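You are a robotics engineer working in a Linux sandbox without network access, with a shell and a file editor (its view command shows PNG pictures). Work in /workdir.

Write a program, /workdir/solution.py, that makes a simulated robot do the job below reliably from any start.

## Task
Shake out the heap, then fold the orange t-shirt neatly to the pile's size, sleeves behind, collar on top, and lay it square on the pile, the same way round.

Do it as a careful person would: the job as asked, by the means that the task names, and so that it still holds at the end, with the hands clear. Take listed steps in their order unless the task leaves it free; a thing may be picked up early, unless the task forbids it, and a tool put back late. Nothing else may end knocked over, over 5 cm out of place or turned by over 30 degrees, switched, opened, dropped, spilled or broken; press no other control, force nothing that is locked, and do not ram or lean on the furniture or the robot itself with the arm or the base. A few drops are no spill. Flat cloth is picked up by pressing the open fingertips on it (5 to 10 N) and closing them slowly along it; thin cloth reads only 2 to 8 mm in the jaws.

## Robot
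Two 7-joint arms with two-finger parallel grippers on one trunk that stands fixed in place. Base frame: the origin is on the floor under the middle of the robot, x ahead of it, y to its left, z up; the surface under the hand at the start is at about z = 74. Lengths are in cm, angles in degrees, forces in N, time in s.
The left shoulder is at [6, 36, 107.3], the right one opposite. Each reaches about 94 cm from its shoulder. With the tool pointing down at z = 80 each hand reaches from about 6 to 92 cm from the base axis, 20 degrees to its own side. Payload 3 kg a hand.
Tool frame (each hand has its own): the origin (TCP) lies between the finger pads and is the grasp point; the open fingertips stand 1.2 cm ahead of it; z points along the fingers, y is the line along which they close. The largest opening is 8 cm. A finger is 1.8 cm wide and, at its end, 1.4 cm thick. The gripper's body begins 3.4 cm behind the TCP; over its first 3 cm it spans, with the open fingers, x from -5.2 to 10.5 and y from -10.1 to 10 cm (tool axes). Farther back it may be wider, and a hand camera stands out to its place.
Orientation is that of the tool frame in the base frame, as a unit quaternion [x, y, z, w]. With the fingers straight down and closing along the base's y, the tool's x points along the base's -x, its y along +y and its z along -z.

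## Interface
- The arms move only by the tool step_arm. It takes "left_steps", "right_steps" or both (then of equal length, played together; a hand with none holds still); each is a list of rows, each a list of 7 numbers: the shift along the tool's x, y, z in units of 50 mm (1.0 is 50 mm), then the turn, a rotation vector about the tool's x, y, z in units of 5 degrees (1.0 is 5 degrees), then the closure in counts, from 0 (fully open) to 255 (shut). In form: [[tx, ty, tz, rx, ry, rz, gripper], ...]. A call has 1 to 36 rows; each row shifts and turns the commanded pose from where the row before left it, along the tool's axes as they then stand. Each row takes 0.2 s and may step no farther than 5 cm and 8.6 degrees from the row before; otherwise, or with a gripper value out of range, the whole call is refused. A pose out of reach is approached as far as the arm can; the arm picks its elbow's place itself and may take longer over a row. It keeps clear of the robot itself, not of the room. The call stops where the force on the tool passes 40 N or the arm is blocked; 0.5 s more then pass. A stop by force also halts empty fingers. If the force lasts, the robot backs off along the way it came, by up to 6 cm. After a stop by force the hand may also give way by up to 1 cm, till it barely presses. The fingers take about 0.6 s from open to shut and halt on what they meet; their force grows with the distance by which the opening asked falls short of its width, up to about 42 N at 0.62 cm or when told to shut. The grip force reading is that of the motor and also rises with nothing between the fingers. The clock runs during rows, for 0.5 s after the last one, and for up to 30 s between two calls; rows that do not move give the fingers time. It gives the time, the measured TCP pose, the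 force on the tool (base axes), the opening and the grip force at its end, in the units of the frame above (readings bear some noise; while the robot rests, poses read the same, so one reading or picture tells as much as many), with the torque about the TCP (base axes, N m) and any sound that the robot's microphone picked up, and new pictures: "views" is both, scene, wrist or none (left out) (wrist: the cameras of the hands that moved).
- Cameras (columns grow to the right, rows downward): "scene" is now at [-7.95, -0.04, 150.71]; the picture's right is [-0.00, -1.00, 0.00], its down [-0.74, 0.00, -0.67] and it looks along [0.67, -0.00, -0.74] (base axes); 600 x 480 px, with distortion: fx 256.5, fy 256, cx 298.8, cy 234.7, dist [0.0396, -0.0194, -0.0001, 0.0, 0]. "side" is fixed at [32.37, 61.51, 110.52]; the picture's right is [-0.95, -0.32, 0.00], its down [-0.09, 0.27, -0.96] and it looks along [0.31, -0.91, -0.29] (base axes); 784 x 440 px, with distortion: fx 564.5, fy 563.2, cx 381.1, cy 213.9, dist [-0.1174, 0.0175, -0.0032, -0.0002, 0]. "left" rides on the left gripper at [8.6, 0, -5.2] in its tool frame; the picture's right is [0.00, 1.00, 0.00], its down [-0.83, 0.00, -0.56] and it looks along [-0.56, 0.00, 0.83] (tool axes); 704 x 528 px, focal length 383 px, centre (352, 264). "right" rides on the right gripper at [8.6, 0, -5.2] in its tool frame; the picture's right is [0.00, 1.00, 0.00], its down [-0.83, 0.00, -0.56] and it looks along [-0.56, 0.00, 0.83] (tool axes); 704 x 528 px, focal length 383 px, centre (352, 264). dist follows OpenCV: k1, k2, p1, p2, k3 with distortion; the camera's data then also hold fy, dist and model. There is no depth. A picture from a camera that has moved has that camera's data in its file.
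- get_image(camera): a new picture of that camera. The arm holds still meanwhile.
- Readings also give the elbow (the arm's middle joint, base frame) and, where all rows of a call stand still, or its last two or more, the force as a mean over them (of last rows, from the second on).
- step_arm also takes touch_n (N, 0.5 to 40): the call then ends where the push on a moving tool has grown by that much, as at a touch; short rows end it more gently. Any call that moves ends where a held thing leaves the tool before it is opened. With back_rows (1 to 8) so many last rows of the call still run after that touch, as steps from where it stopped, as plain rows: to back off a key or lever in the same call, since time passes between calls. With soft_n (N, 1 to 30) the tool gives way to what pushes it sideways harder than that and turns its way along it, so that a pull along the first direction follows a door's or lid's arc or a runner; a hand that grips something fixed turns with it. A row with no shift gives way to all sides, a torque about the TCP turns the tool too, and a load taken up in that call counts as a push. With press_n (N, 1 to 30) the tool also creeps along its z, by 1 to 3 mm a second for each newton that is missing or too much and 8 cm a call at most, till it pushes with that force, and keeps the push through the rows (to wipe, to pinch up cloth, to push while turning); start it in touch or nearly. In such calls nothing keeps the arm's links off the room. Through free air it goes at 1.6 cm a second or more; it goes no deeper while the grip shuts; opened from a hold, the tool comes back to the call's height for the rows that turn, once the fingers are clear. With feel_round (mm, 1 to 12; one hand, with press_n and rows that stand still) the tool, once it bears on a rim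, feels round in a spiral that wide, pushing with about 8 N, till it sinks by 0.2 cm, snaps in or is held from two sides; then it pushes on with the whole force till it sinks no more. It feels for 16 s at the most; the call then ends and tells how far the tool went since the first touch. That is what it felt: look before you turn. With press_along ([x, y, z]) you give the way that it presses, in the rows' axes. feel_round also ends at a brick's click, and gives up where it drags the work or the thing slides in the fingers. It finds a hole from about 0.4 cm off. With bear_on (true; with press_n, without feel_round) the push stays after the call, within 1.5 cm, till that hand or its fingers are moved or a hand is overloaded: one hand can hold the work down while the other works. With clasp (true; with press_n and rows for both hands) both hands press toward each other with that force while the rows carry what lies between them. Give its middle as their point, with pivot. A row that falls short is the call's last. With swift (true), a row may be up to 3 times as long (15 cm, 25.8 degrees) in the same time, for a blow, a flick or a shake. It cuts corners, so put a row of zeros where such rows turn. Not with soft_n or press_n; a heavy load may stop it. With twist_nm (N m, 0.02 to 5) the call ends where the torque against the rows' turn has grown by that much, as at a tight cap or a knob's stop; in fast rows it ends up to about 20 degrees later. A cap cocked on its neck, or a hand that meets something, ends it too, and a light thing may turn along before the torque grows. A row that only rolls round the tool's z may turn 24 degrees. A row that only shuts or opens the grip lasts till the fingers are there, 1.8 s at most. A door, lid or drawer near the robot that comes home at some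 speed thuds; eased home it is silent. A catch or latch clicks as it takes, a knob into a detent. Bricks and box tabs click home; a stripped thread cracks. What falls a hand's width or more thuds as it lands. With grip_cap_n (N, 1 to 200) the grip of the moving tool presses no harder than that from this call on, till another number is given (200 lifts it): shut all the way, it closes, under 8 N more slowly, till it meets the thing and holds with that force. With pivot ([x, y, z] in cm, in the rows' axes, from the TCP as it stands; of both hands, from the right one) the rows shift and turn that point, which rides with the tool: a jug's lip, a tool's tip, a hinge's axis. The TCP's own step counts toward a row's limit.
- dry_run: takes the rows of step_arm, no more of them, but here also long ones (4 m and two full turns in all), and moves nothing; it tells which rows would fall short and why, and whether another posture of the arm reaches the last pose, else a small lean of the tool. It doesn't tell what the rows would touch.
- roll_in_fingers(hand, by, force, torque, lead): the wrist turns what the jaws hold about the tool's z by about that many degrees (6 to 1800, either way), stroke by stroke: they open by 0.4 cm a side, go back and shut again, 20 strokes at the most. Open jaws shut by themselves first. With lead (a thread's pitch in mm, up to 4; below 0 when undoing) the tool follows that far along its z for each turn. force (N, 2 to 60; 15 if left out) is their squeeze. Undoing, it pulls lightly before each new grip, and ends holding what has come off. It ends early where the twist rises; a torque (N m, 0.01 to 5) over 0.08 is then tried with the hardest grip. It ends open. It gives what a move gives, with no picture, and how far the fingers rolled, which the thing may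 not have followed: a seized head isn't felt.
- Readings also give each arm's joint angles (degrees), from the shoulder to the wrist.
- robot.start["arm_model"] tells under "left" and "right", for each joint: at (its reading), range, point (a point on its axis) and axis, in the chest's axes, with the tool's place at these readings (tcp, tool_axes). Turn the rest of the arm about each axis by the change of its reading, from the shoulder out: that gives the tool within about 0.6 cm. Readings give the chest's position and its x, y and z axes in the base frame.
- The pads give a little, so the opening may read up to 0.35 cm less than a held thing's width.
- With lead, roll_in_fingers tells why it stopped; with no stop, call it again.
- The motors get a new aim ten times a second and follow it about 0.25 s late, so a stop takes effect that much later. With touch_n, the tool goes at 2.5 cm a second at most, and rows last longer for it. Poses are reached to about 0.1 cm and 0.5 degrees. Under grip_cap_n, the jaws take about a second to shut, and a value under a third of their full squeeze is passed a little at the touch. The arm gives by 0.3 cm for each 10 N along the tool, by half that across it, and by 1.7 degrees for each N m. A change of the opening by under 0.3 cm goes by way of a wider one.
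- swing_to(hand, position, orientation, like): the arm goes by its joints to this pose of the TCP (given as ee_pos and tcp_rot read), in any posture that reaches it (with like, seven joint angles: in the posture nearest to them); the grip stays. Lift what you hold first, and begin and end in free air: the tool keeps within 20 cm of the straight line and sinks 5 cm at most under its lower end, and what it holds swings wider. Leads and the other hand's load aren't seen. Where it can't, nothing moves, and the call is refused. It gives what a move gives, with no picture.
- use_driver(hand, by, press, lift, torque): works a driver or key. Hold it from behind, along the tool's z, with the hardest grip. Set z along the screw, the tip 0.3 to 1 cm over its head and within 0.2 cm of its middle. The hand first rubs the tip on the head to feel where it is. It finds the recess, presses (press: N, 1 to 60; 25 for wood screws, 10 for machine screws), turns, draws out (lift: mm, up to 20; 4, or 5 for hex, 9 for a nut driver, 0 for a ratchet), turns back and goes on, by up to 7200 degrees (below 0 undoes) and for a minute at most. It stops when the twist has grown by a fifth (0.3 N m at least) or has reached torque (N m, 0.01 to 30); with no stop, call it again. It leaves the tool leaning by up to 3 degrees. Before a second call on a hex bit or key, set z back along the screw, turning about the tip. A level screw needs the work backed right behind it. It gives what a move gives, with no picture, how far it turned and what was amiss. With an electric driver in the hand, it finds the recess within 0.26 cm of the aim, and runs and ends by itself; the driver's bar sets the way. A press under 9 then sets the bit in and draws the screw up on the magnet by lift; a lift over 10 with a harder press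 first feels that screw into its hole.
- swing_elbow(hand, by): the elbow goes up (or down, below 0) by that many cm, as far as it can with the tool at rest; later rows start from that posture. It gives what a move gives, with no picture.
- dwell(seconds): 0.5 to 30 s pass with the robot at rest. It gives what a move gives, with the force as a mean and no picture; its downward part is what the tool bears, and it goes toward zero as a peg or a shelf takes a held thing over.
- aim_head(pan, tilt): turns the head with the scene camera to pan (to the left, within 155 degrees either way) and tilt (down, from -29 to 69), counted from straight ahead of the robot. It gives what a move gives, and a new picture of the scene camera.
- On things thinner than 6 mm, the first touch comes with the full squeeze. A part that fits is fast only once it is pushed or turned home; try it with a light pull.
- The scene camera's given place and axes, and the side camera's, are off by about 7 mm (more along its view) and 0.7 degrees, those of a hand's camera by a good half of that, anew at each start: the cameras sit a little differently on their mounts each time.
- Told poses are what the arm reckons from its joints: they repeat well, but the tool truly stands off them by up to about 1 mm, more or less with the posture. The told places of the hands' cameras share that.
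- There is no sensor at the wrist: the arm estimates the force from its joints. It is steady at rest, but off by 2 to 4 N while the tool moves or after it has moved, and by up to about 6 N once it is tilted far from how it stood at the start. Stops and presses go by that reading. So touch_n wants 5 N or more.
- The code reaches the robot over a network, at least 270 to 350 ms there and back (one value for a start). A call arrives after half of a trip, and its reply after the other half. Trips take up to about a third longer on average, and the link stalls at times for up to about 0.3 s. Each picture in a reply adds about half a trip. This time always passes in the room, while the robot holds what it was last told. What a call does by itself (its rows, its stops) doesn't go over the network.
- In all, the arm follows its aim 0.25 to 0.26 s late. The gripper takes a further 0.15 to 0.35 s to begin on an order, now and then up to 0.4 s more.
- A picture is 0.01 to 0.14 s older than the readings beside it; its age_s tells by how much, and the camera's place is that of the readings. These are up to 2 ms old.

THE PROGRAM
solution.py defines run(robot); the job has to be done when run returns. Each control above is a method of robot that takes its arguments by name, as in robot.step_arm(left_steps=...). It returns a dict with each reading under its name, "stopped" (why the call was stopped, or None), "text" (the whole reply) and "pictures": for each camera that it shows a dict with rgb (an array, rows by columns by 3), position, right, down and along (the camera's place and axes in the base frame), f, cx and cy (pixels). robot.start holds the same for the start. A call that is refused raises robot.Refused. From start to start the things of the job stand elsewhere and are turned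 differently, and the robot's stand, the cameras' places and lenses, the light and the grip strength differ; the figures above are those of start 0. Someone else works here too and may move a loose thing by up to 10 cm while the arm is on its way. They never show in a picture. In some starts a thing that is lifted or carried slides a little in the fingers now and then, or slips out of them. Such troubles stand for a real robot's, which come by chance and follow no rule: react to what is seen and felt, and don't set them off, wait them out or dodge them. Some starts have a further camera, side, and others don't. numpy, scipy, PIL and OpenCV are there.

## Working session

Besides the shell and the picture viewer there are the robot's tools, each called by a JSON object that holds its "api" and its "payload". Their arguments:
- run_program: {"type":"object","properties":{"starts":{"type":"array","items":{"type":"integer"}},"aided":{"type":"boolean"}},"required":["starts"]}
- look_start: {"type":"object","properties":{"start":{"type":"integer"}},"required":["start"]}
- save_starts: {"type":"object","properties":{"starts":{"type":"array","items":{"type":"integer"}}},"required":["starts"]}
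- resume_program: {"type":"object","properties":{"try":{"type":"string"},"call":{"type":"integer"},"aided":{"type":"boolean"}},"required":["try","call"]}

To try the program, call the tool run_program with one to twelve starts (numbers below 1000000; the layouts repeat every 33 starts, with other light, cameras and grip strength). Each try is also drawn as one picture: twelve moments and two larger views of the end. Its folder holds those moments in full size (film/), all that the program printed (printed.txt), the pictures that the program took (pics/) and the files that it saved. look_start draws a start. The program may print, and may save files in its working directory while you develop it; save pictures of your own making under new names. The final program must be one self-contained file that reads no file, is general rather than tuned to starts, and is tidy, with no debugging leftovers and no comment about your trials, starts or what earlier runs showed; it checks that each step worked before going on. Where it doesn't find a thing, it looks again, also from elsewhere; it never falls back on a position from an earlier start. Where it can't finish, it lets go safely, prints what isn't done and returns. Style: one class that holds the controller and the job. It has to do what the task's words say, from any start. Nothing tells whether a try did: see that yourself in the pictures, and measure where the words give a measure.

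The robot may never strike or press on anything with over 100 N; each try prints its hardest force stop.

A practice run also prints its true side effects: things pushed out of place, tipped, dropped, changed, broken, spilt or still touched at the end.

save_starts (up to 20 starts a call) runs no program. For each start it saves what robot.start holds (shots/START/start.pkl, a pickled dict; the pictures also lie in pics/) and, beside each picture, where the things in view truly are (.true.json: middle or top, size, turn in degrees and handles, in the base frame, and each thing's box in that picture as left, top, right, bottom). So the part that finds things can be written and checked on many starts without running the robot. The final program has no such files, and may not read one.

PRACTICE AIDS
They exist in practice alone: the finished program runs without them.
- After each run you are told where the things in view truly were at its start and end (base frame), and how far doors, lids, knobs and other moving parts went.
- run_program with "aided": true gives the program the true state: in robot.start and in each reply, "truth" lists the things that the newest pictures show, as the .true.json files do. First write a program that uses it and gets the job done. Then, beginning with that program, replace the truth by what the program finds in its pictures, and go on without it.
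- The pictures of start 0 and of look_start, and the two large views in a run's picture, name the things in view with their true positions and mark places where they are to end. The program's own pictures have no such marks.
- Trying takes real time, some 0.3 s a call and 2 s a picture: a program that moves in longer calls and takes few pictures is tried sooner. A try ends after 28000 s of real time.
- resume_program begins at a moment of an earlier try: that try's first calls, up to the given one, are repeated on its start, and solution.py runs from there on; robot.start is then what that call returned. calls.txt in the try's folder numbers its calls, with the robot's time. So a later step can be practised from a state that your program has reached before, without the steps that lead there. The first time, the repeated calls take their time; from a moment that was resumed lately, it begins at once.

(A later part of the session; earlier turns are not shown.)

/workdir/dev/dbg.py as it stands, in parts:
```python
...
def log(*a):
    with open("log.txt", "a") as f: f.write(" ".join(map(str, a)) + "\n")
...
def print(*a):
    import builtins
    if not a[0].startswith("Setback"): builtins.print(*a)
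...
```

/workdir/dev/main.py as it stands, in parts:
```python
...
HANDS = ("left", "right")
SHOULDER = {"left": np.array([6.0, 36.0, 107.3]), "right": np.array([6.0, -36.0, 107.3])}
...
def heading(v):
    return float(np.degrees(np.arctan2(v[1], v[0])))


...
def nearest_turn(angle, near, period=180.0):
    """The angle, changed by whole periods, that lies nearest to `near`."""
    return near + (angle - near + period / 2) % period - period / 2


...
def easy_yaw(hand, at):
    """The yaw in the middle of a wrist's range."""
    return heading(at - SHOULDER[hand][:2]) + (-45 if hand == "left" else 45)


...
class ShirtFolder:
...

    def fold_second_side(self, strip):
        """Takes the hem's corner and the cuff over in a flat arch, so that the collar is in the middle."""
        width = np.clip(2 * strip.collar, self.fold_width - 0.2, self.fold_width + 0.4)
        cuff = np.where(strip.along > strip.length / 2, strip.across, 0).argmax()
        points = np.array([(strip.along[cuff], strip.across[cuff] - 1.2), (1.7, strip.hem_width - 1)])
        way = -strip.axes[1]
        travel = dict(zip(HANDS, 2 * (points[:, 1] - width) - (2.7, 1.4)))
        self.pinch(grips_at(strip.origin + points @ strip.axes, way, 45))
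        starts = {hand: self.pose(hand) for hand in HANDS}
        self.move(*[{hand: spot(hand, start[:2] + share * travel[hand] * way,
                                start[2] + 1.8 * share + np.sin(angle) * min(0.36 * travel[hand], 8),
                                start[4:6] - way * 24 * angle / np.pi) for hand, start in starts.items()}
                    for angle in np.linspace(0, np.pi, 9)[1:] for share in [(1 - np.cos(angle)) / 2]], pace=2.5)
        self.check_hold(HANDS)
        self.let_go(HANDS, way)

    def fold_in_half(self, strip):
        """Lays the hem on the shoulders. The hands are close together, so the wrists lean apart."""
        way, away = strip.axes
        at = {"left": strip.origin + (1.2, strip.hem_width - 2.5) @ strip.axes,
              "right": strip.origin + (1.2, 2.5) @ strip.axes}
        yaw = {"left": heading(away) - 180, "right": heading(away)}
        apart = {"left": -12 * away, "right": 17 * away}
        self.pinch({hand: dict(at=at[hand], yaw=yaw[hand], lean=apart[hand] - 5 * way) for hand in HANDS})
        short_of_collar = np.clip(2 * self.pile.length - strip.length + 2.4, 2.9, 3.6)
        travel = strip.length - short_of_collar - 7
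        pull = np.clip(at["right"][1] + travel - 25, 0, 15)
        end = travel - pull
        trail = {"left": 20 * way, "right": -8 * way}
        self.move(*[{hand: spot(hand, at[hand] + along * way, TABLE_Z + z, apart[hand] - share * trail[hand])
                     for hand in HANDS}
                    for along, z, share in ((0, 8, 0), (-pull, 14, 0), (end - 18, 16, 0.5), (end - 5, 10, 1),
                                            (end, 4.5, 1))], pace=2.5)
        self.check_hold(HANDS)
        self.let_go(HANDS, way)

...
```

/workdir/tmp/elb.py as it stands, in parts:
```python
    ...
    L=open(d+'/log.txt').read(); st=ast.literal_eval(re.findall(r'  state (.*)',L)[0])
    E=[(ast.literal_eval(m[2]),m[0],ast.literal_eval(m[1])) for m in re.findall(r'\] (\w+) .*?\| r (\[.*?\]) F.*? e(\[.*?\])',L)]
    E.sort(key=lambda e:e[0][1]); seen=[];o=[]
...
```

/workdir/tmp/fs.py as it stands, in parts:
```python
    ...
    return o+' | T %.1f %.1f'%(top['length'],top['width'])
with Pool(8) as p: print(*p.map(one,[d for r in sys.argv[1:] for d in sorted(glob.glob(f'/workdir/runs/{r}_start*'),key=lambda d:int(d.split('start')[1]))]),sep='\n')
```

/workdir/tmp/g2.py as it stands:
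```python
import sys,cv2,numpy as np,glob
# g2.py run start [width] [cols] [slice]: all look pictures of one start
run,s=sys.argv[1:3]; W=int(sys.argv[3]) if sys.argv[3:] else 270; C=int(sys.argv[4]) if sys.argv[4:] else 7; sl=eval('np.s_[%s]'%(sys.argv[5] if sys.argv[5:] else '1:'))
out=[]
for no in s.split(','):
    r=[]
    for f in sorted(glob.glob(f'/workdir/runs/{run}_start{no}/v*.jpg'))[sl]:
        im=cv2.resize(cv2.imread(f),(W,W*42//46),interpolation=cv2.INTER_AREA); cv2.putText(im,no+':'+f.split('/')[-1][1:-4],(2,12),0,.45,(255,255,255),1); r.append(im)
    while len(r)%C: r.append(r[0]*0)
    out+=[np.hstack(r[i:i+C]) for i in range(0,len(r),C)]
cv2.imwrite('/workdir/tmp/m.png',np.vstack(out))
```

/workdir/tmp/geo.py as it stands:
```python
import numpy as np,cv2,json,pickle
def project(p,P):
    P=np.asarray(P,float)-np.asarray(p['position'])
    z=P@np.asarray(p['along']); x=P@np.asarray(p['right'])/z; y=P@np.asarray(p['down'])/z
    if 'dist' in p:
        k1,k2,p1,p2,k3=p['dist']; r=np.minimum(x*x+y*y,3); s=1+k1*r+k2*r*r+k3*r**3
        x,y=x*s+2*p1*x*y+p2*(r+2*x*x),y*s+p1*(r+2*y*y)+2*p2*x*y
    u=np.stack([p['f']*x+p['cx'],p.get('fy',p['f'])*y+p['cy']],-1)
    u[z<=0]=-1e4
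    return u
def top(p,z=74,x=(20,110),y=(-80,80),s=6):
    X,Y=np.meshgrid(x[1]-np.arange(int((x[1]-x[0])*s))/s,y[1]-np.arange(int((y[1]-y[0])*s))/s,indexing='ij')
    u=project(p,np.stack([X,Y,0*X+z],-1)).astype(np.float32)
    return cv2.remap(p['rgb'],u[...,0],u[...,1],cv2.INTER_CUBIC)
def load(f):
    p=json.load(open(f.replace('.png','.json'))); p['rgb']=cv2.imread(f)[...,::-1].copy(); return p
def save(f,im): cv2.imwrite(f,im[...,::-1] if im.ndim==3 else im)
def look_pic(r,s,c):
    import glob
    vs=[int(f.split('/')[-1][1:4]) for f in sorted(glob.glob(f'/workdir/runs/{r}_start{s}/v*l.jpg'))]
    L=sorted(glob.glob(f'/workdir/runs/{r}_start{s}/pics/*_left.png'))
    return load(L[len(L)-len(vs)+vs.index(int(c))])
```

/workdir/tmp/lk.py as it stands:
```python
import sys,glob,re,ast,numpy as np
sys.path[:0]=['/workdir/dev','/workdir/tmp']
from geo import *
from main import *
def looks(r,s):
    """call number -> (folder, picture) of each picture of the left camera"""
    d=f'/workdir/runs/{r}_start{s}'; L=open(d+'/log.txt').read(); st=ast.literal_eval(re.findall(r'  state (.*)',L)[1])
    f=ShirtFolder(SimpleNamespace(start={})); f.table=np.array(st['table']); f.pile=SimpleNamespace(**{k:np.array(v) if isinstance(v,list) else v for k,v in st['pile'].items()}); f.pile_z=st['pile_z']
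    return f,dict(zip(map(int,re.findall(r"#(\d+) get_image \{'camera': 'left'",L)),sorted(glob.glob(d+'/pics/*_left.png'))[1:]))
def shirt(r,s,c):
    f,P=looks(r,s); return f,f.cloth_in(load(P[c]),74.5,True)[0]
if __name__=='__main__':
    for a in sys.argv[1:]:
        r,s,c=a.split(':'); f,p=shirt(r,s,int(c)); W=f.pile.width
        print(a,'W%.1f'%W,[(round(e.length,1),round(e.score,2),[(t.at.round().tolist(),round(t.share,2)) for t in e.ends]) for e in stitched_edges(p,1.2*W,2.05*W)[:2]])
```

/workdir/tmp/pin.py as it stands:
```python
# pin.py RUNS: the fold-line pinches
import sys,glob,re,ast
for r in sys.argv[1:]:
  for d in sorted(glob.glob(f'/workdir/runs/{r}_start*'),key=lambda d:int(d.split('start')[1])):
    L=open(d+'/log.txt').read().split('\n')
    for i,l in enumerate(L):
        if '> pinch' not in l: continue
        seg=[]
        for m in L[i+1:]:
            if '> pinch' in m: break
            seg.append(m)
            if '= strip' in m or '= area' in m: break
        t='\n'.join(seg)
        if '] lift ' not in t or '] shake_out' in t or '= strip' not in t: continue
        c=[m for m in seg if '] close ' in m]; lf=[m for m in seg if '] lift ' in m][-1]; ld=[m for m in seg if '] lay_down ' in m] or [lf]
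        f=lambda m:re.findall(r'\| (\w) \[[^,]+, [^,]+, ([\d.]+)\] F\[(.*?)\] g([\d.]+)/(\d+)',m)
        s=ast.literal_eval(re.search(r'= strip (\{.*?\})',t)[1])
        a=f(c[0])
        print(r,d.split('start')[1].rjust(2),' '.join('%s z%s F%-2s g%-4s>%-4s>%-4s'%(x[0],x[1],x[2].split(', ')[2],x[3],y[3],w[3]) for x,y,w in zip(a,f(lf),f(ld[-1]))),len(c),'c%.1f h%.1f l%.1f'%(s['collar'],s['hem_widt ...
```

```bash
cd /workdir && grep "  state" runs/034_start6/log.txt | sed -n 2p; grep -B6 -A14 -m1 "was blocked" runs/034_start6/log.txt | grep -v "truth\|hardest" | cut -c1-230; echo; sed -n '/FAULT/,$p' runs/034_start11/log.txt | sed -n '/= top/,/draw_out/p' | grep -v "swing\|get_image\|picture_from" | cut -c1-150 | head -42; python3 tmp/g2.py 034 6,10,11 150 12
```

```text
  state {'camera_error': {'left': [-0.11, 0.09], 'right': [-0.4, -0.05]}, 'table': [[35.14, -55.86], [116.43, 73.71]], 'pile': {'centre': [68.11, -22.66], 'axis': [0.87, 0.49], 'length': 22.44, 'width': 18.62, 'area': 387.54, 'fill': 0.93, 'notch': 0.96}, 'pile_z': 79.1, 'near_x': 43.14}
#29 [171s t=66.9] picture_from | l [65.2, 12.0, 137.0] F[2, 0, 0] g8.02/0 e[21, 29, 136] 
#30 [172s t=68.8] swing | l [57.0, 13.2, 118.0] F[1, 0, 0] g8.02/0 e[17, 27, 137] 
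#31 get_image {'camera': 'left'}
  = area 450 hem False None
  > pinch [{'left': {'at': [36.95, 8.65], 'yaw': 8.39, 'lean': [-7.91, -1.17]}, 'right': {'at': [64.4, 12.7], 'yaw': 188.39, 'lean': [7.91, 1.17]}}] {}
#32 [176s t=71.7] touch | l [57.0, 13.1, 117.9] F[-1, 0, 2] g8.02/0 e[17, 27, 137] | r [50.0, -27.7, 101.8] F[-1, -1, 0] g2.05/0 e[8, -43, 139] STOP row 1 (right hand): the arm was blocked (forearm on something outside
    NOTE the right forearm leant on something, up to 26 N
  > recover ['stopped in row 1 (right hand): the arm was blocked (forearm on something outside); the commanded pose is now the measured one'] {}
    at ['spread', 'shake_out', 'pinch', 'touch', 'move'] | []
#33 [179s t=75.1] let_go | r [50.0, -27.5, 102.7] F[-1, -1, 0] g2.05/0 e[8, -42, 139] STOP row 9 (right hand): the arm was blocked (forearm on something outside
    NOTE the right forearm leant on something, up to 46 N
#34 [183s t=79.7] let_go | l [67.0, 13.1, 125.0] F[1, 1, 1] g1.98/0 e[23, 28, 134] 
#35 [185s t=81.6] picture_from | l [67.0, 13.1, 125.0] F[0, 1, 0] g8.02/0 e[23, 28, 134] 
#36 [187s t=83.4] swing | l [57.0, 13.1, 118.0] F[-1, -1, 0] g8.02/0 e[17, 27, 137] 
#37 get_image {'camera': 'left'}

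  = top {'centre': [55.61, -27.69], 'axis': [0.95, -0.32], 'length': 26.93, 'width': 23.01, 'area': 490.8, 'fill': 0.79, 'notch': 0.32}
  > recover ['the shirt does not lie square on the pile'] {}
    at ['run', 'square_up'] | []
#150 [2335s t=462.3] let_go | r [58.0, -28.7, 125.1] F[-1, 1, 2] g2.03/0 e[11, -36, 140] 
#151 [2338s t=466.5] let_go | l [60.1, 56.8, 109.0] F[0, 1, 1] g2.03/0 e[16, 40, 138] 
      truth {'top_z': 83.1, 'own_corners': [[60.3, -27.9, 80.0], [56.2, -35.6, 76.6], [53.4, -24.5, 80.9], [48.5, -33.2, 79.2]], 'lies_open': 0.22, 'n
      truth {'top_z': 83.1, 'own_corners': [[60.3, -27.9, 80.0], [56.2, -35.6, 76.6], [53.4, -24.5, 80.9], [48.5, -33.2, 79.2]], 'lies_open': 0.22, 'n
      truth {'top_z': 83.1, 'own_corners': [[60.3, -27.9, 80.0], [56.2, -35.6, 76.6], [53.4, -24.5, 80.9], [48.5, -33.2, 79.2]], 'lies_open': 0.22, 'n
      truth {'top_z': 83.1, 'own_corners': [[60.3, -27.9, 80.0], [56.2, -35.6, 76.6], [53.4, -24.5, 80.9], [48.5, -33.2, 79.2]], 'lies_open': 0.22, 'n
  > pinch [{'right': {'at': [65.09, -22.33], 'yaw': 160.0, 'lean': [7.52, -2.74]}}] {'width': 6, 'clear': 13}
#164 [2363s t=493.4] touch | r [65.1, -22.2, 87.1] F[-1, 0, 0] g6.0/0 e[26, -31, 133] 
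#165 [2373s t=498.3] touch | r [65.1, -22.2, 80.4] F[-1, 1, 1] g6.0/0 e[29, -30, 130] STOP row 20 (right hand): the force on the tool changed by as mu
#166 [2390s t=500.4] close | r [65.2, -22.3, 80.2] F[-1, 0, 2] g0.34/4 e[29, -30, 130] STOP row 5 (right hand): the force on the tool passed its limit
#167 [2409s t=502.6] close | r [65.2, -22.3, 80.0] F[-4, 2, 4] g0.0/33 e[29, -30, 129] 
#168 [2417s t=504.2] close | r [65.2, -22.3, 80.1] F[-2, 1, 4] g0.0/33 e[29, -30, 129] 
#169 [2433s t=507.1] pinch | r [65.2, -22.3, 80.1] F[-1, 2, 2] g7.49/0 e[29, -30, 129] 
#170 [2450s t=509.4] close | r [65.2, -22.2, 80.0] F[-3, 3, 6] g0.0/30 e[29, -30, 129] 
#171 [2458s t=511.0] close | r [65.2, -22.2, 80.1] F[-1, 3, 5] g0.0/31 e[29, -30, 129] 
#172 [2468s t=513.0] pinch | r [65.2, -22.2, 80.2] F[-2, 1, 2] g1.6/0 e[29, -30, 129] STOP row 1 (right hand): the force on the tool passed its limit 
#173 [2500s t=516.6] close | r [65.4, -22.3, 79.9] F[0, 0, 10] g0.0/33 e[29, -30, 129] 
#174 [2506s t=518.2] close | r [65.4, -22.2, 80.0] F[1, 0, 7] g0.0/33 e[29, -30, 129] 
  > recover ['the cloth is not in the fingers'] {}
    at ['fetch', 'pinch', 'check_hold'] | []
#175 [2520s t=520.7] let_go | r [65.4, -22.3, 80.3] F[-1, 0, 3] g0.59/0 e[29, -30, 129] STOP row 1 (right hand): the force on the tool passed its limi
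#176 [2532s t=525.0] let_go | l [60.0, 56.8, 109.0] F[0, 1, 0] g2.05/0 e[16, 40, 138] 
  > pinch [{'right': {'at': [48.2, -28.95], 'yaw': 160.0, 'lean': [7.52, -2.74]}}] {'width': 6, 'clear': 13}
#178 [2553s t=529.9] touch | r [48.2, -29.0, 87.0] F[-2, 1, 0] g6.0/0 e[15, -35, 139] 
#179 [2576s t=534.3] touch | r [48.3, -28.9, 81.4] F[-2, -1, 4] g6.0/0 e[21, -34, 136] STOP row 18 (right hand): the force on the tool changed by as m
#180 [2622s t=537.9] close | r [48.3, -28.9, 81.3] F[-2, 0, 6] g0.55/29 e[21, -34, 136] 
#181 [2641s t=539.5] close | r [48.3, -28.9, 81.4] F[-1, 1, 4] g0.55/28 e[21, -34, 136] 
#182 [2682s t=543.9] draw_out | r [55.2, 4.9, 129.8] F[-1, 1, -1] g0.55/28 e[21, -25, 134] 
  = top {'centre': [59.81, -26.63], 'axis': [0.93, -0.36], 'length': 22.57, 'width': 19.58, 'area': 404.32, 'fill': 0.91, 'notch': 0.83}
  state {'camera_error': {'left': [-0.26, -0.29], 'right': [0.38, 0.21]}, 'table': [[23.57, -63.98], [100.57, 61.71]], 'pile': {'centre': [59.81, -26.
      truth {'top_z': 79.8, 'own_corners': [[61.6, 6.9, 74.2], [54.3, 5.9, 74.9], [49.8, 21.2, 77.2], [48.8, 7.6, 74.5]], 'lies_open': 0.24, 'neck': [
  = area 370 hem False None
  > pinch [{'left': {'at': [51.34, 27.57], 'yaw': -72.16, 'lean': [-2.45, 7.62]}, 'right': {'at': [58.61, 4.98], 'yaw': 107.84, 'lean': [2.45, -7.62]}
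#193 [2802s t=575.3] touch | l [51.2, 27.7, 78.5] F[0, -1, 0] g4.01/0 e[24, 28, 134] | r [58.6, 5.0, 78.5] F[-1, -1, 0] g4.01/0 e[30, -21, 124] 
#194 [2820s t=578.0] touch | l [51.2, 27.7, 76.1] F[0, 0, 5] g4.01/0 e[25, 27, 132] | r [58.6, 5.0, 75.9] F[0, 0, 0] g4.01/0 e[31, -20, 122] STOP row 
#195 [2893s t=585.4] close | l [51.2, 27.8, 75.8] F[0, 1, 7] g0.67/30 e[26, 27, 132] | r [58.9, 5.0, 75.5] F[0, 2, 7] g0.36/15 e[31, -20, 122] 
#196 [2910s t=587.0] close | l [51.2, 27.7, 75.9] F[0, 0, 2] g0.65/30 e[26, 27, 132] | r [58.8, 5.0, 75.5] F[0, 3, 3] g0.36/15 e[31, -20, 122] 
#197 [2934s t=589.1] close | r [58.8, 5.0, 75.5] F[0, 3, 4] g0.3/43 e[31, -20, 122] 
#198 [2965s t=592.5] lift | l [57.9, 30.3, 120.2] F[1, 1, -1] g0.63/28 e[10, 37, 140] | r [58.1, 6.4, 120.0] F[0, 1, 0] g0.3/42 e[23, -25, 133] 
```

View /workdir/tmp/m.png

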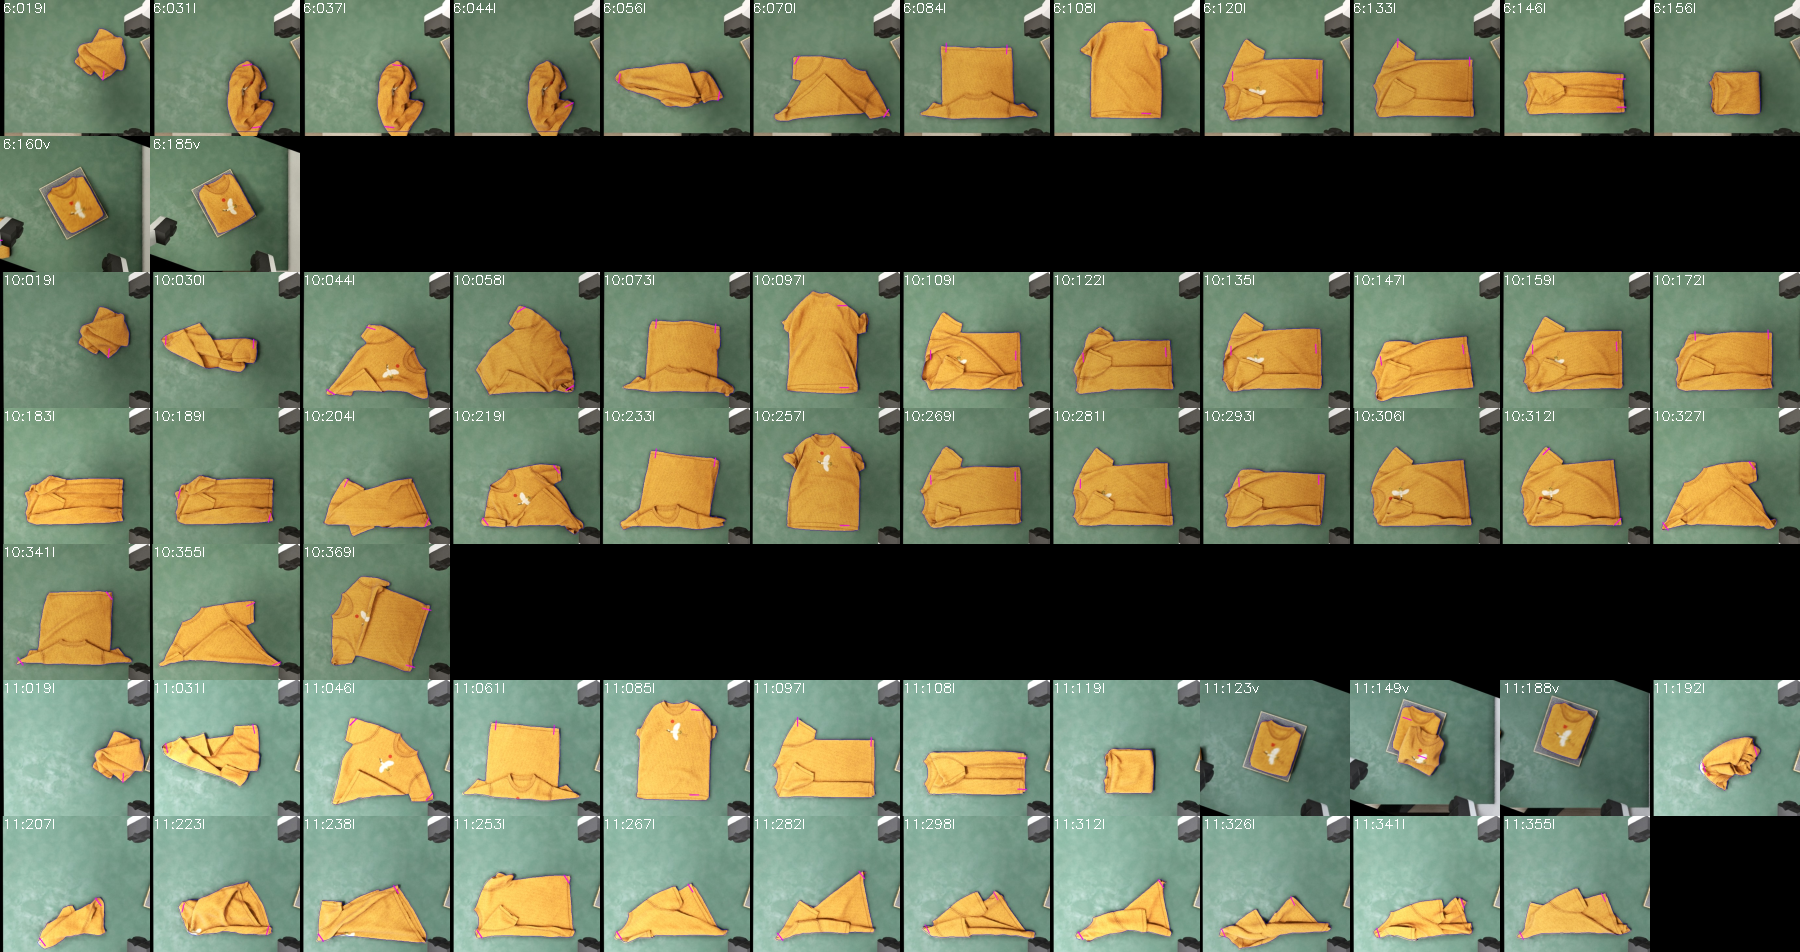

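```bash
cd /workdir/tmp && cat > t17.py <<'E'
from lk import *
R=[]
for r in sys.argv[1:]:
  for d in glob.glob(f'/workdir/runs/{r}_start*'):
    T=open(d+'/log.txt').read(); L=T.split('\n')
    for i,l in enumerate(L):
        if '> pinch' not in l: continue
        g=ast.literal_eval(l[l.index('['):l.rindex('] {')+1])[0]
        if not g or len(g)<2 or not all(g.values()): continue
        nx=[m for m in L[i+1:i+14]]; t='\n'.join(nx)
        if '] touch' not in nx[0]: continue
        kind='first' if 'full' in l else 'second' if 'fold_second' in t.split('> pinch')[0] else 'half' if 'fold_in_half' in t.split('> pinch')[0] else 'spread' if 'shake_out' in t else 'first'
        A=[np.linspace(SHOULDER[h][:2],g[h]['at']) for h in HANDS]; room=np.linalg.norm(A[0][:,None]-A[1],axis=2).min()
        e=[ast.literal_eval(x) for x in re.findall(r' e(\[.*?\])',nx[0])]
        bad='BLOCK' if 'blocked' in nx[0] else 'MEET' if 'meet' in nx[1] else ''
        R.append((kind,round(room,1),round(nearest_turn(heading(np.subtract(g['left']['at'],g['right']['at'])),90,360)),[round(g[h]['yaw']-easy_yaw(h,np.array(g[h]['at']))) for h in HANDS],[np.round(g[h]['at']).astype(int).tolist() for h in HANDS],e[1],bad,d.split('/')[-1][1:].replace('_start',':')))
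for k in('first','second','half'):
    Q=[x for x in R if x[0]==k]; print(k,len(Q),'room',min(x[1] for x in Q),'elbow y',min(x[5][1] for x in Q),[x for x in Q if x[6]])
Q=sorted(x for x in R if x[0]=='spread'); print(len(Q),np.percentile([x[1] for x in Q],[5,10,25,50]))
for x in Q:
    if x[1]<19 or x[6] or x[5][1]<-37: print(*x[1:])
E
python3 t17.py 031 032 033 034
```

```text
first 108 room 6.9 elbow y -30 [('first', np.float64(18.5), 164, [78, 90], [[36, 2], [61, -5]], [26, -30, 133], 'MEET', '34:10')]
second 53 room 29.7 elbow y -30 []
half 48 room 6.6 elbow y -38 []
280 [17.575 20.1   25.8   28.05 ]
13.0 -10 [-104, -89] [[66, -16], [41, -12]] [14, -32, 139] MEET 34:7
13.1 -9 [-104, -89] [[66, -16], [41, -12]] [14, -32, 139] MEET 34:7
13.1 -9 [-104, -89] [[66, -16], [41, -12]] [14, -32, 139] MEET 34:7
13.7 178 [91, 104] [[40, -1], [67, -2]] [37, -34, 119]  31:42
14.5 188 [95, 104] [[37, 9], [64, 13]] [8, -43, 139] BLOCK 34:6
14.9 186 [73, 94] [[40, 22], [63, 24]] [27, -24, 129] MEET 32:62
15.0 186 [74, 94] [[40, 22], [63, 24]] [26, -24, 130] MEET 32:62
15.2 185 [73, 94] [[40, 22], [63, 24]] [26, -24, 130] MEET 32:62
15.4 7 [-104, -92] [[65, 9], [36, 6]] [23, -22, 131]  31:45
16.3 13 [-98, -80] [[68, 8], [42, 2]] [24, -23, 131]  31:47
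16.3 171 [80, 95] [[40, 4], [65, 0]] [27, -33, 132] MEET 31:45
16.4 172 [80, 95] [[40, 4], [65, 0]] [27, -32, 132] MEET 31:45
16.5 171 [80, 95] [[40, 4], [65, 0]] [27, -32, 132] MEET 31:45
17.1 29 [-104, -74] [[69, 34], [39, 18]] [25, -16, 125]  31:45
17.6 165 [63, 84] [[43, 12], [65, 6]] [36, -27, 118]  33:102
17.7 47 [-93, -53] [[65, 41], [47, 22]] [27, -13, 118]  31:39
17.9 2 [-104, -91] [[72, 0], [37, -1]] [23, -25, 133]  34:0
18.1 37 [-96, -63] [[65, 35], [42, 17]] [26, -16, 124]  31:39
18.7 37 [-96, -62] [[67, 34], [43, 16]] [26, -16, 124]  33:105
18.8 34 [-93, -65] [[65, 27], [42, 12]] [26, -19, 127]  31:60
20.1 173 [71, 88] [[37, 16], [64, 13]] [26, -26, 132] MEET 34:6
```

```bash
cd /workdir && grep -E "= strip|= area.*origin" runs/034_start10/log.txt | sed -E "s/'(origin|centre|axis)': \[[^]]*\],//g; s/'axes': \[\[[^]]*\], \[[^]]*\]\],//" | cut -c1-190; python3 tmp/pin.py 034 | grep -E "^034 ( 9|10)"; grep -E "= top" runs/034_start[45]/log.txt | cut -c1-170;  grep -E "= strip" runs/034_start4/log.txt | cut -c1-240; grep "] pinch " -B1 -A2 runs/03[234]_start*/log.txt | grep -v start9/ | grep -v 034_start11/ | cut -c1-170 | head -30
```

```text
  = area 1285 hem True {  'length': 45.22, 'collar': 0.0, 'hem_width': 29.96, 'flaw': 1.55, 'face_up': 0.0}
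  = strip { 'length': 43.55, 'collar': 5.68, 'hem_width': 25.3} {  'length': 44.17, 'width': 34.13, 'area': 1119.84, 'fill': 0.74, 'notch': 1.08}
  = strip { 'length': 43.41, 'collar': 6.33, 'hem_width': 21.11} {  'length': 43.61, 'width': 29.23, 'area': 957.27, 'fill': 0.75, 'notch': 1.02}
  = strip { 'length': 43.72, 'collar': 8.12, 'hem_width': 26.49} {  'length': 43.62, 'width': 34.7, 'area': 1170.71, 'fill': 0.77, 'notch': 0.46}
  = strip { 'length': 43.51, 'collar': 7.63, 'hem_width': 22.66} {  'length': 43.6, 'width': 26.04, 'area': 974.74, 'fill': 0.86, 'notch': -0.23}
  = strip { 'length': 43.7, 'collar': 9.1, 'hem_width': 25.44} {  'length': 43.87, 'width': 33.38, 'area': 1129.41, 'fill': 0.77, 'notch': 0.56}
  = strip { 'length': 42.65, 'collar': 10.23, 'hem_width': 25.13} {  'length': 42.43, 'width': 26.31, 'area': 1023.76, 'fill': 0.92, 'notch': -0.26}
  = strip { 'length': 43.02, 'collar': 10.1, 'hem_width': 19.49} {  'length': 43.12, 'width': 21.7, 'area': 825.69, 'fill': 0.88, 'notch': 0.68}
  = area 1227 hem True {  'length': 43.09, 'collar': 0.0, 'hem_width': 31.53, 'flaw': 1.5, 'face_up': 1.0}
  = strip { 'length': 44.34, 'collar': 11.7, 'hem_width': 25.25} {  'length': 44.15, 'width': 35.8, 'area': 1171.29, 'fill': 0.74, 'notch': 0.03}
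  = strip { 'length': 43.38, 'collar': 9.14, 'hem_width': 27.56} {  'length': 44.09, 'width': 34.2, 'area': 1175.27, 'fill': 0.78, 'notch': 0.25}
  = strip { 'length': 44.03, 'collar': 10.16, 'hem_width': 22.25} {  'length': 43.36, 'width': 26.08, 'area': 980.09, 'fill': 0.87, 'notch': -0.31}
  = strip { 'length': 43.29, 'collar': 11.33, 'hem_width': 29.01} {  'length': 43.52, 'width': 35.53, 'area': 1198.83, 'fill': 0.78, 'notch': -0.1}
  = area 1199 hem True {  'length': 42.42, 'collar': 0.0, 'hem_width': 28.48, 'flaw': 0.99, 'face_up': 1.0}
  = area 1286 hem True {  'length': 40.2, 'collar': 0.0, 'hem_width': 31.17, 'flaw': 2.98, 'face_up': 1.0}
034  9 l z75.5 F8  g0.36>0.33>0.33 r z75.6 F7  g0.33>0.33>0.33 7 c10.0 h25.3 l43.4
034 10 l z75.7 F7  g0.34>0.34>0.34 r z75.6 F7  g0.4 >0.31>0.28 3 c5.7 h25.3 l43.5
034 10 l z75.5 F7  g0.47>0.37>0.34 r z75.6 F7  g0.43>0.37>0.34 3 c6.3 h21.1 l43.4
034 10 l z75.6 F7  g0.43>0.37>0.34 r z75.6 F7  g0.43>0.34>0.34 3 c8.1 h26.5 l43.7
034 10 l z75.6 F8  g0.34>0.34>0.34 r z75.6 F9  g0.4 >0.4 >0.37 2 c7.6 h22.7 l43.5
034 10 l z75.6 F8  g0.34>0.34>0.34 r z75.6 F8  g0.37>0.37>0.34 2 c9.1 h25.4 l43.7
034 10 l z75.6 F7  g0.47>0.34>0.34 r z75.6 F7  g0.4 >0.4 >0.4  3 c10.2 h25.1 l42.6
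034 10 l z75.6 F7  g0.43>0.43>0.4  r z75.6 F6  g0.4 >0.34>0.31 3 c11.7 h25.2 l44.3
034 10 l z75.6 F7  g0.37>0.37>0.37 r z75.6 F7  g0.34>0.34>0.34 2 c9.1 h27.6 l43.4
034 10 l z75.6 F8  g0.34>0.34>0.34 r z75.6 F8  g0.37>0.34>0.34 2 c10.2 h22.2 l44.0
034 10 l z75.6 F7  g0.4 >0.4 >0.4  r z75.6 F9  g0.4 >0.31>0.31 3 c11.3 h29.0 l43.3
runs/034_start4/log.txt:  = top {'centre': [55.59, -24.52], 'axis': [1.0, -0.08], 'length': 22.42, 'width': 18.73, 'area': 387.34, 'fill': 0.92, 'notch': 0.98}
runs/034_start4/log.txt:  = top {'centre': [55.6, -24.4], 'axis': [1.0, -0.08], 'length': 22.38, 'width': 18.65, 'area': 386.62, 'fill': 0.93, 'notch': 0.97}
runs/034_start4/log.txt:  = top {'centre': [56.89, -24.08], 'axis': [0.99, 0.11], 'length': 28.4, 'width': 20.03, 'area': 455.32, 'fill': 0.8, 'notch': 1.81}
runs/034_start4/log.txt:  = top {'centre': [55.59, -24.67], 'axis': [1.0, -0.08], 'length': 22.42, 'width': 19.04, 'area': 388.05, 'fill': 0.91, 'notch': 1.02}
runs/034_start5/log.txt:  = top {'centre': [57.92, -31.87], 'axis': [1.0, -0.06], 'length': 22.44, 'width': 18.68, 'area': 389.22, 'fill': 0.93, 'notch': 0.96}
runs/034_start5/log.txt:  = top {'centre': [57.91, -31.84], 'axis': [1.0, -0.07], 'length': 22.41, 'width': 18.62, 'area': 387.88, 'fill': 0.93, 'notch': 0.99}
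runs/034_start5/log.txt:  = top {'centre': [64.25, -32.48], 'axis': [1.0, -0.03], 'length': 33.91, 'width': 19.09, 'area': 559.15, 'fill': 0.86, 'notch': 1.24}
runs/034_start5/log.txt:  = top {'centre': [57.89, -31.84], 'axis': [1.0, -0.06], 'length': 22.41, 'width': 18.61, 'area': 388.01, 'fill': 0.93, 'notch': 1.02}
runs/034_start5/log.txt:  = top {'centre': [57.9, -31.84], 'axis': [1.0, -0.06], 'length': 22.42, 'width': 18.62, 'area': 387.94, 'fill': 0.93, 'notch': 1.02}
  = strip {'origin': [38.29, -0.57], 'length': 43.37, 'collar': 10.71, 'hem_width': 24.14} {'centre': [53.49, 19.99], 'axis': [0.12, 0.99], 'length': 42.9, 'width': 35.58, 'area': 1116.74, 'fill': 0.73, 'notch': 0.91}
  = strip {'origin': [38.43, 0.0], 'length': 43.83, 'collar': 9.01, 'hem_width': 27.0} {'centre': [54.64, 21.08], 'axis': [0.04, 1.0], 'length': 44.55, 'width': 35.34, 'area': 1189.47, 'fill': 0.76, 'notch': 1.12}
  = strip {'origin': [39.65, -0.32], 'length': 43.96, 'collar': 9.36, 'hem_width': 17.96} {'centre': [48.65, 21.34], 'axis': [-0.02, 1.0], 'length': 44.27, 'width': 19.02, 'area': 768.95, 'fill': 0.91, 'notch': 1.4}
  = strip {'origin': [40.24, 5.27], 'length': 23.45, 'collar': 9.38, 'hem_width': 18.18} {'centre': [49.03, 16.92], 'axis': [-0.02, 1.0], 'length': 24.27, 'width': 18.8, 'area': 403.46, 'fill': 0.88, 'notch': 1.35}
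  = strip {'origin': [38.38, -0.93], 'length': 44.72, 'collar': 9.41, 'hem_width': 24.61} {'centre': [53.15, 20.94], 'axis': [0.07, 1.0], 'length': 44.63, 'width': 35.58, 'area': 1155.79, 'fill': 0.73, 'notch': 0.96}
--
runs/034_start5/log.txt-#294 [4164s t=941.8] close | r [55.6, -5.2, 75.6] F[1, 0, -1] g0.23/21 e[30, -25, 127] 
runs/034_start5/log.txt:#295 [4176s t=944.0] pinch | r [55.6, -5.2, 75.6] F[0, 0, -2] g5.51/0 e[30, -25, 127] 
runs/034_start5/log.txt-#296 [4198s t=948.2] close | r [55.7, -5.3, 75.5] F[0, -1, 7] g0.36/21 e[30, -25, 127] 
runs/034_start5/log.txt-#297 [4206s t=949.9] close | r [55.6, -5.3, 75.5] F[1, 1, 3] g0.36/21 e[30, -25, 127] 
--
--
```

```bash
cd /workdir && python3 - <<'E'
import cv2,numpy as np
d='runs/034_start10/'
I=[cv2.imread(d+f'v{c:03d}l.jpg')[20:410,30:430] for c in (97,109,122,135,257,269,281,293)]
cv2.imwrite('tmp/m.png',np.vstack([np.hstack(I[:4]),np.hstack(I[4:])]))
E
sed -n '/^#281 /,/^#293 /p' runs/034_start10/log.txt | cut -c1-220
```

```text
#281 get_image {'camera': 'left'}
      truth {'top_z': 76.2, 'own_corners': [[41.2, -2.8, 74.8], [63.7, -1.3, 74.2], [71.9, 30.6, 74.2], [52.8, 31.0, 74.7]], 'lies_open': 0.76, 'neck': [46.9, 39.1, 74.2]}
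  = strip {'origin': [38.31, -3.18], 'length': 43.38, 'collar': 9.14, 'hem_width': 27.56} {'centre': [54.81, 17.94], 'axis': [0.02, 1.0], 'length': 44.09, 'width': 34.2, 'area': 1175.27, 'fill': 0.78, 'notch': 0.25}
  > pinch [{'left': {'at': [56.61, 36.87], 'yaw': -89.8, 'lean': [-0.03, 8.0]}, 'right': {'at': [56.74, -0.71], 'yaw': 90.2, 'lean': [0.03, -8.0]}}] {'full': 0.245}
#282 [3505s t=837.7] touch | l [56.7, 37.0, 78.6] F[0, 0, 1] g4.0/0 e[27, 31, 132] | r [56.7, -0.7, 78.4] F[-3, -1, 1] g3.94/0 e[29, -23, 127] 
#283 [3516s t=840.6] touch | l [56.7, 37.0, 75.6] F[1, 1, 2] g4.0/0 e[29, 30, 130] | r [56.8, -0.7, 75.6] F[-1, -2, 3] g3.94/0 e[30, -23, 125] STOP row 10 (right hand): the force on the tool changed by as much as was 
#284 [3537s t=844.8] close | l [56.8, 37.0, 75.6] F[-2, 0, 8] g0.34/28 e[29, 31, 130] | r [56.8, -0.8, 75.6] F[-2, -2, 8] g0.37/28 e[30, -23, 125] 
#285 [3546s t=846.4] close | l [56.8, 37.1, 75.6] F[-1, 0, 4] g0.34/28 e[29, 31, 130] | r [56.8, -0.8, 75.6] F[0, -1, 4] g0.37/28 e[30, -23, 125] 
#286 [3567s t=849.9] lift | l [58.0, 36.0, 118.6] F[0, 0, 0] g0.34/28 e[10, 37, 140] | r [58.1, -1.5, 118.6] F[-2, -2, 0] g0.34/28 e[19, -29, 136] 
#287 [3585s t=852.7] shake | l [58.0, 36.0, 118.6] F[-1, 1, 0] g0.34/28 e[10, 37, 140] | r [58.1, -1.5, 118.6] F[-2, -3, 0] g0.34/29 e[19, -29, 136] 
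#288 [3617s t=858.2] lay_down | l [40.2, 36.2, 76.6] F[0, 0, 0] g0.34/28 e[24, 37, 135] | r [39.9, -1.7, 76.7] F[-2, -3, 0] g0.34/28 e[21, -21, 132] 
#289 [3653s t=867.8] let_go | l [50.0, 46.1, 92.0] F[0, -1, 0] g2.01/0 e[13, 38, 139] | r [49.9, -11.6, 92.0] F[-3, -2, 0] g2.05/0 e[16, -31, 138] 
#290 [3654s t=869.4] swing | r [50.0, -32.8, 102.1] F[-1, -2, 1] g2.05/0 e[6, -36, 140] 
#291 [3656s t=871.0] picture_from | l [50.0, 46.1, 91.9] F[0, -1, 2] g8.0/0 e[13, 38, 139] 
#292 [3658s t=874.0] swing | l [57.0, 8.0, 118.0] F[1, 1, 0] g8.0/0 e[18, 24, 135] 
#293 get_image {'camera': 'left'}
```

View /workdir/tmp/m.png

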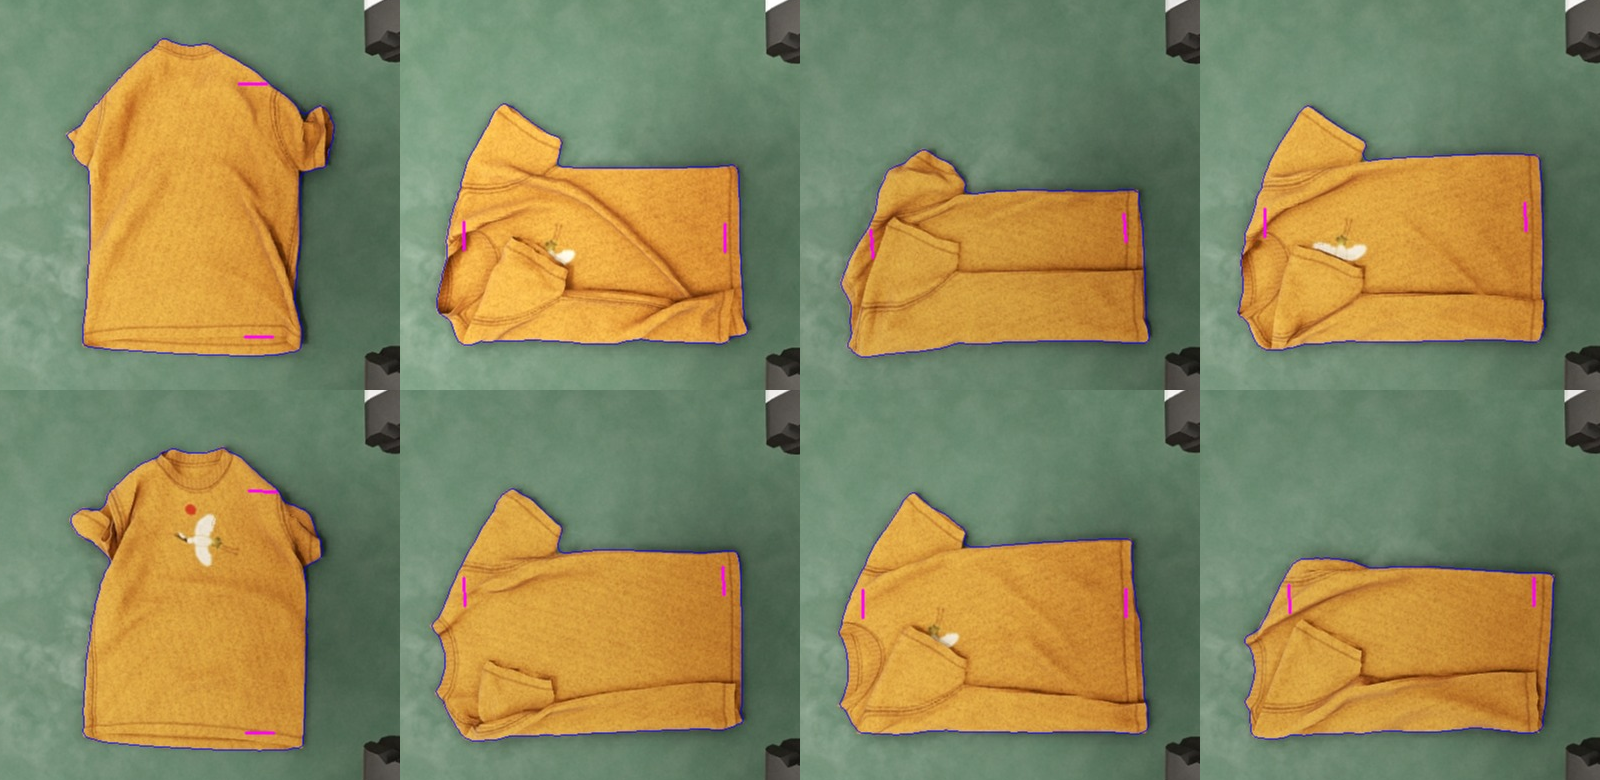

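```bash
cd /workdir && python3 tmp/g2.py 034 11 300 6 12: ; sed -n '/^#192 /,$p' runs/034_start11/log.txt | grep -E "truth|> pinch" | sed -E "s/'(yaw|top_z)': [-0-9.]+,//g; s/'lean': \[[^]]*\]//g; s/, 7[4-9]\.[0-9]\]/]/g; s/\.[0-9]+//g; s/[{}']//g" | cut -c1-140 | paste - -
```

```text
      truth  own_corners: [[61, 6], [54, 5], [49, 21], [48, 7]], lies_open: 0, neck: [46, 19]	  > pinch [left: at: [51, 27],  , right: at: [58, 4],  ] 
      truth  own_corners: [[53, 7], [46, 7], [35, 25], [50, 20]], lies_open: 0, neck: [39, 30]	  > pinch [left: at: [34, 32],  , right: at: [52, 8],  ] 
      truth  own_corners: [[40, -1], [58, 10], [53, 29], [52, 20]], lies_open: 0, neck: [50, 35]	  > pinch [left: at: [49, 36],  , right: at: [39, -0],  ] 
      truth  own_corners: [[34, -3], [57, 9], [51, 42], [57, 17]], lies_open: 0, neck: [41, 39]	  > pinch [left: at: [36, 42],  , right: at: [57, 9],  ] 
      truth  own_corners: [[62, -1], [37, -0], [50, 29], [64, 30]], lies_open: 0, neck: [43, 38]	  > pinch [left: at: [37, 38],  , right: at: [62, 0],  ] 
      truth  own_corners: [[39, -3], [59, 10], [39, 29], [58, 19]], lies_open: 0, neck: [42, 39]	  > pinch [left: at: [37, 42],  , right: at: [58, 11],  ] 
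      truth  own_corners: [[65, 1], [40, -2], [52, 30], [43, 8]], lies_open: 0, neck: [39, 34]	  > pinch [left: at: [36, 38],  , right: at: [64, 2],  ] 
      truth  own_corners: [[37, -6], [55, 7], [45, 23], [56, 18]], lies_open: 0, neck: [39, 37]	  > pinch [left: at: [40, 39],  , right: at: [54, 9],  ] 
      truth  own_corners: [[60, 1], [39, -0], [39, 24], [49, 10]], lies_open: 0, neck: [40, 35]	  > pinch [left: at: [37, 37],  , right: at: [60, 2],  ] 
      truth  own_corners: [[40, -5], [52, 8], [48, 27], [39, 13]], lies_open: 0, neck: [35, 37]	  > pinch [left: at: [38, 40],  , right: at: [52, 10],  ] 
      truth  own_corners: [[52, 0], [42, -1], [41, 23], [53, 12]], lies_open: 0, neck: [42, 36]	  > pinch [left: at: [38, 38],  , right: at: [51, 2],  ] 
      truth  own_corners: [[39, -5], [54, 4], [50, 38], [58, 18]], lies_open: 0, neck: [41, 38]	  > pinch [left: at: [37, 41],  , right: at: [54, 6],  ] 
```

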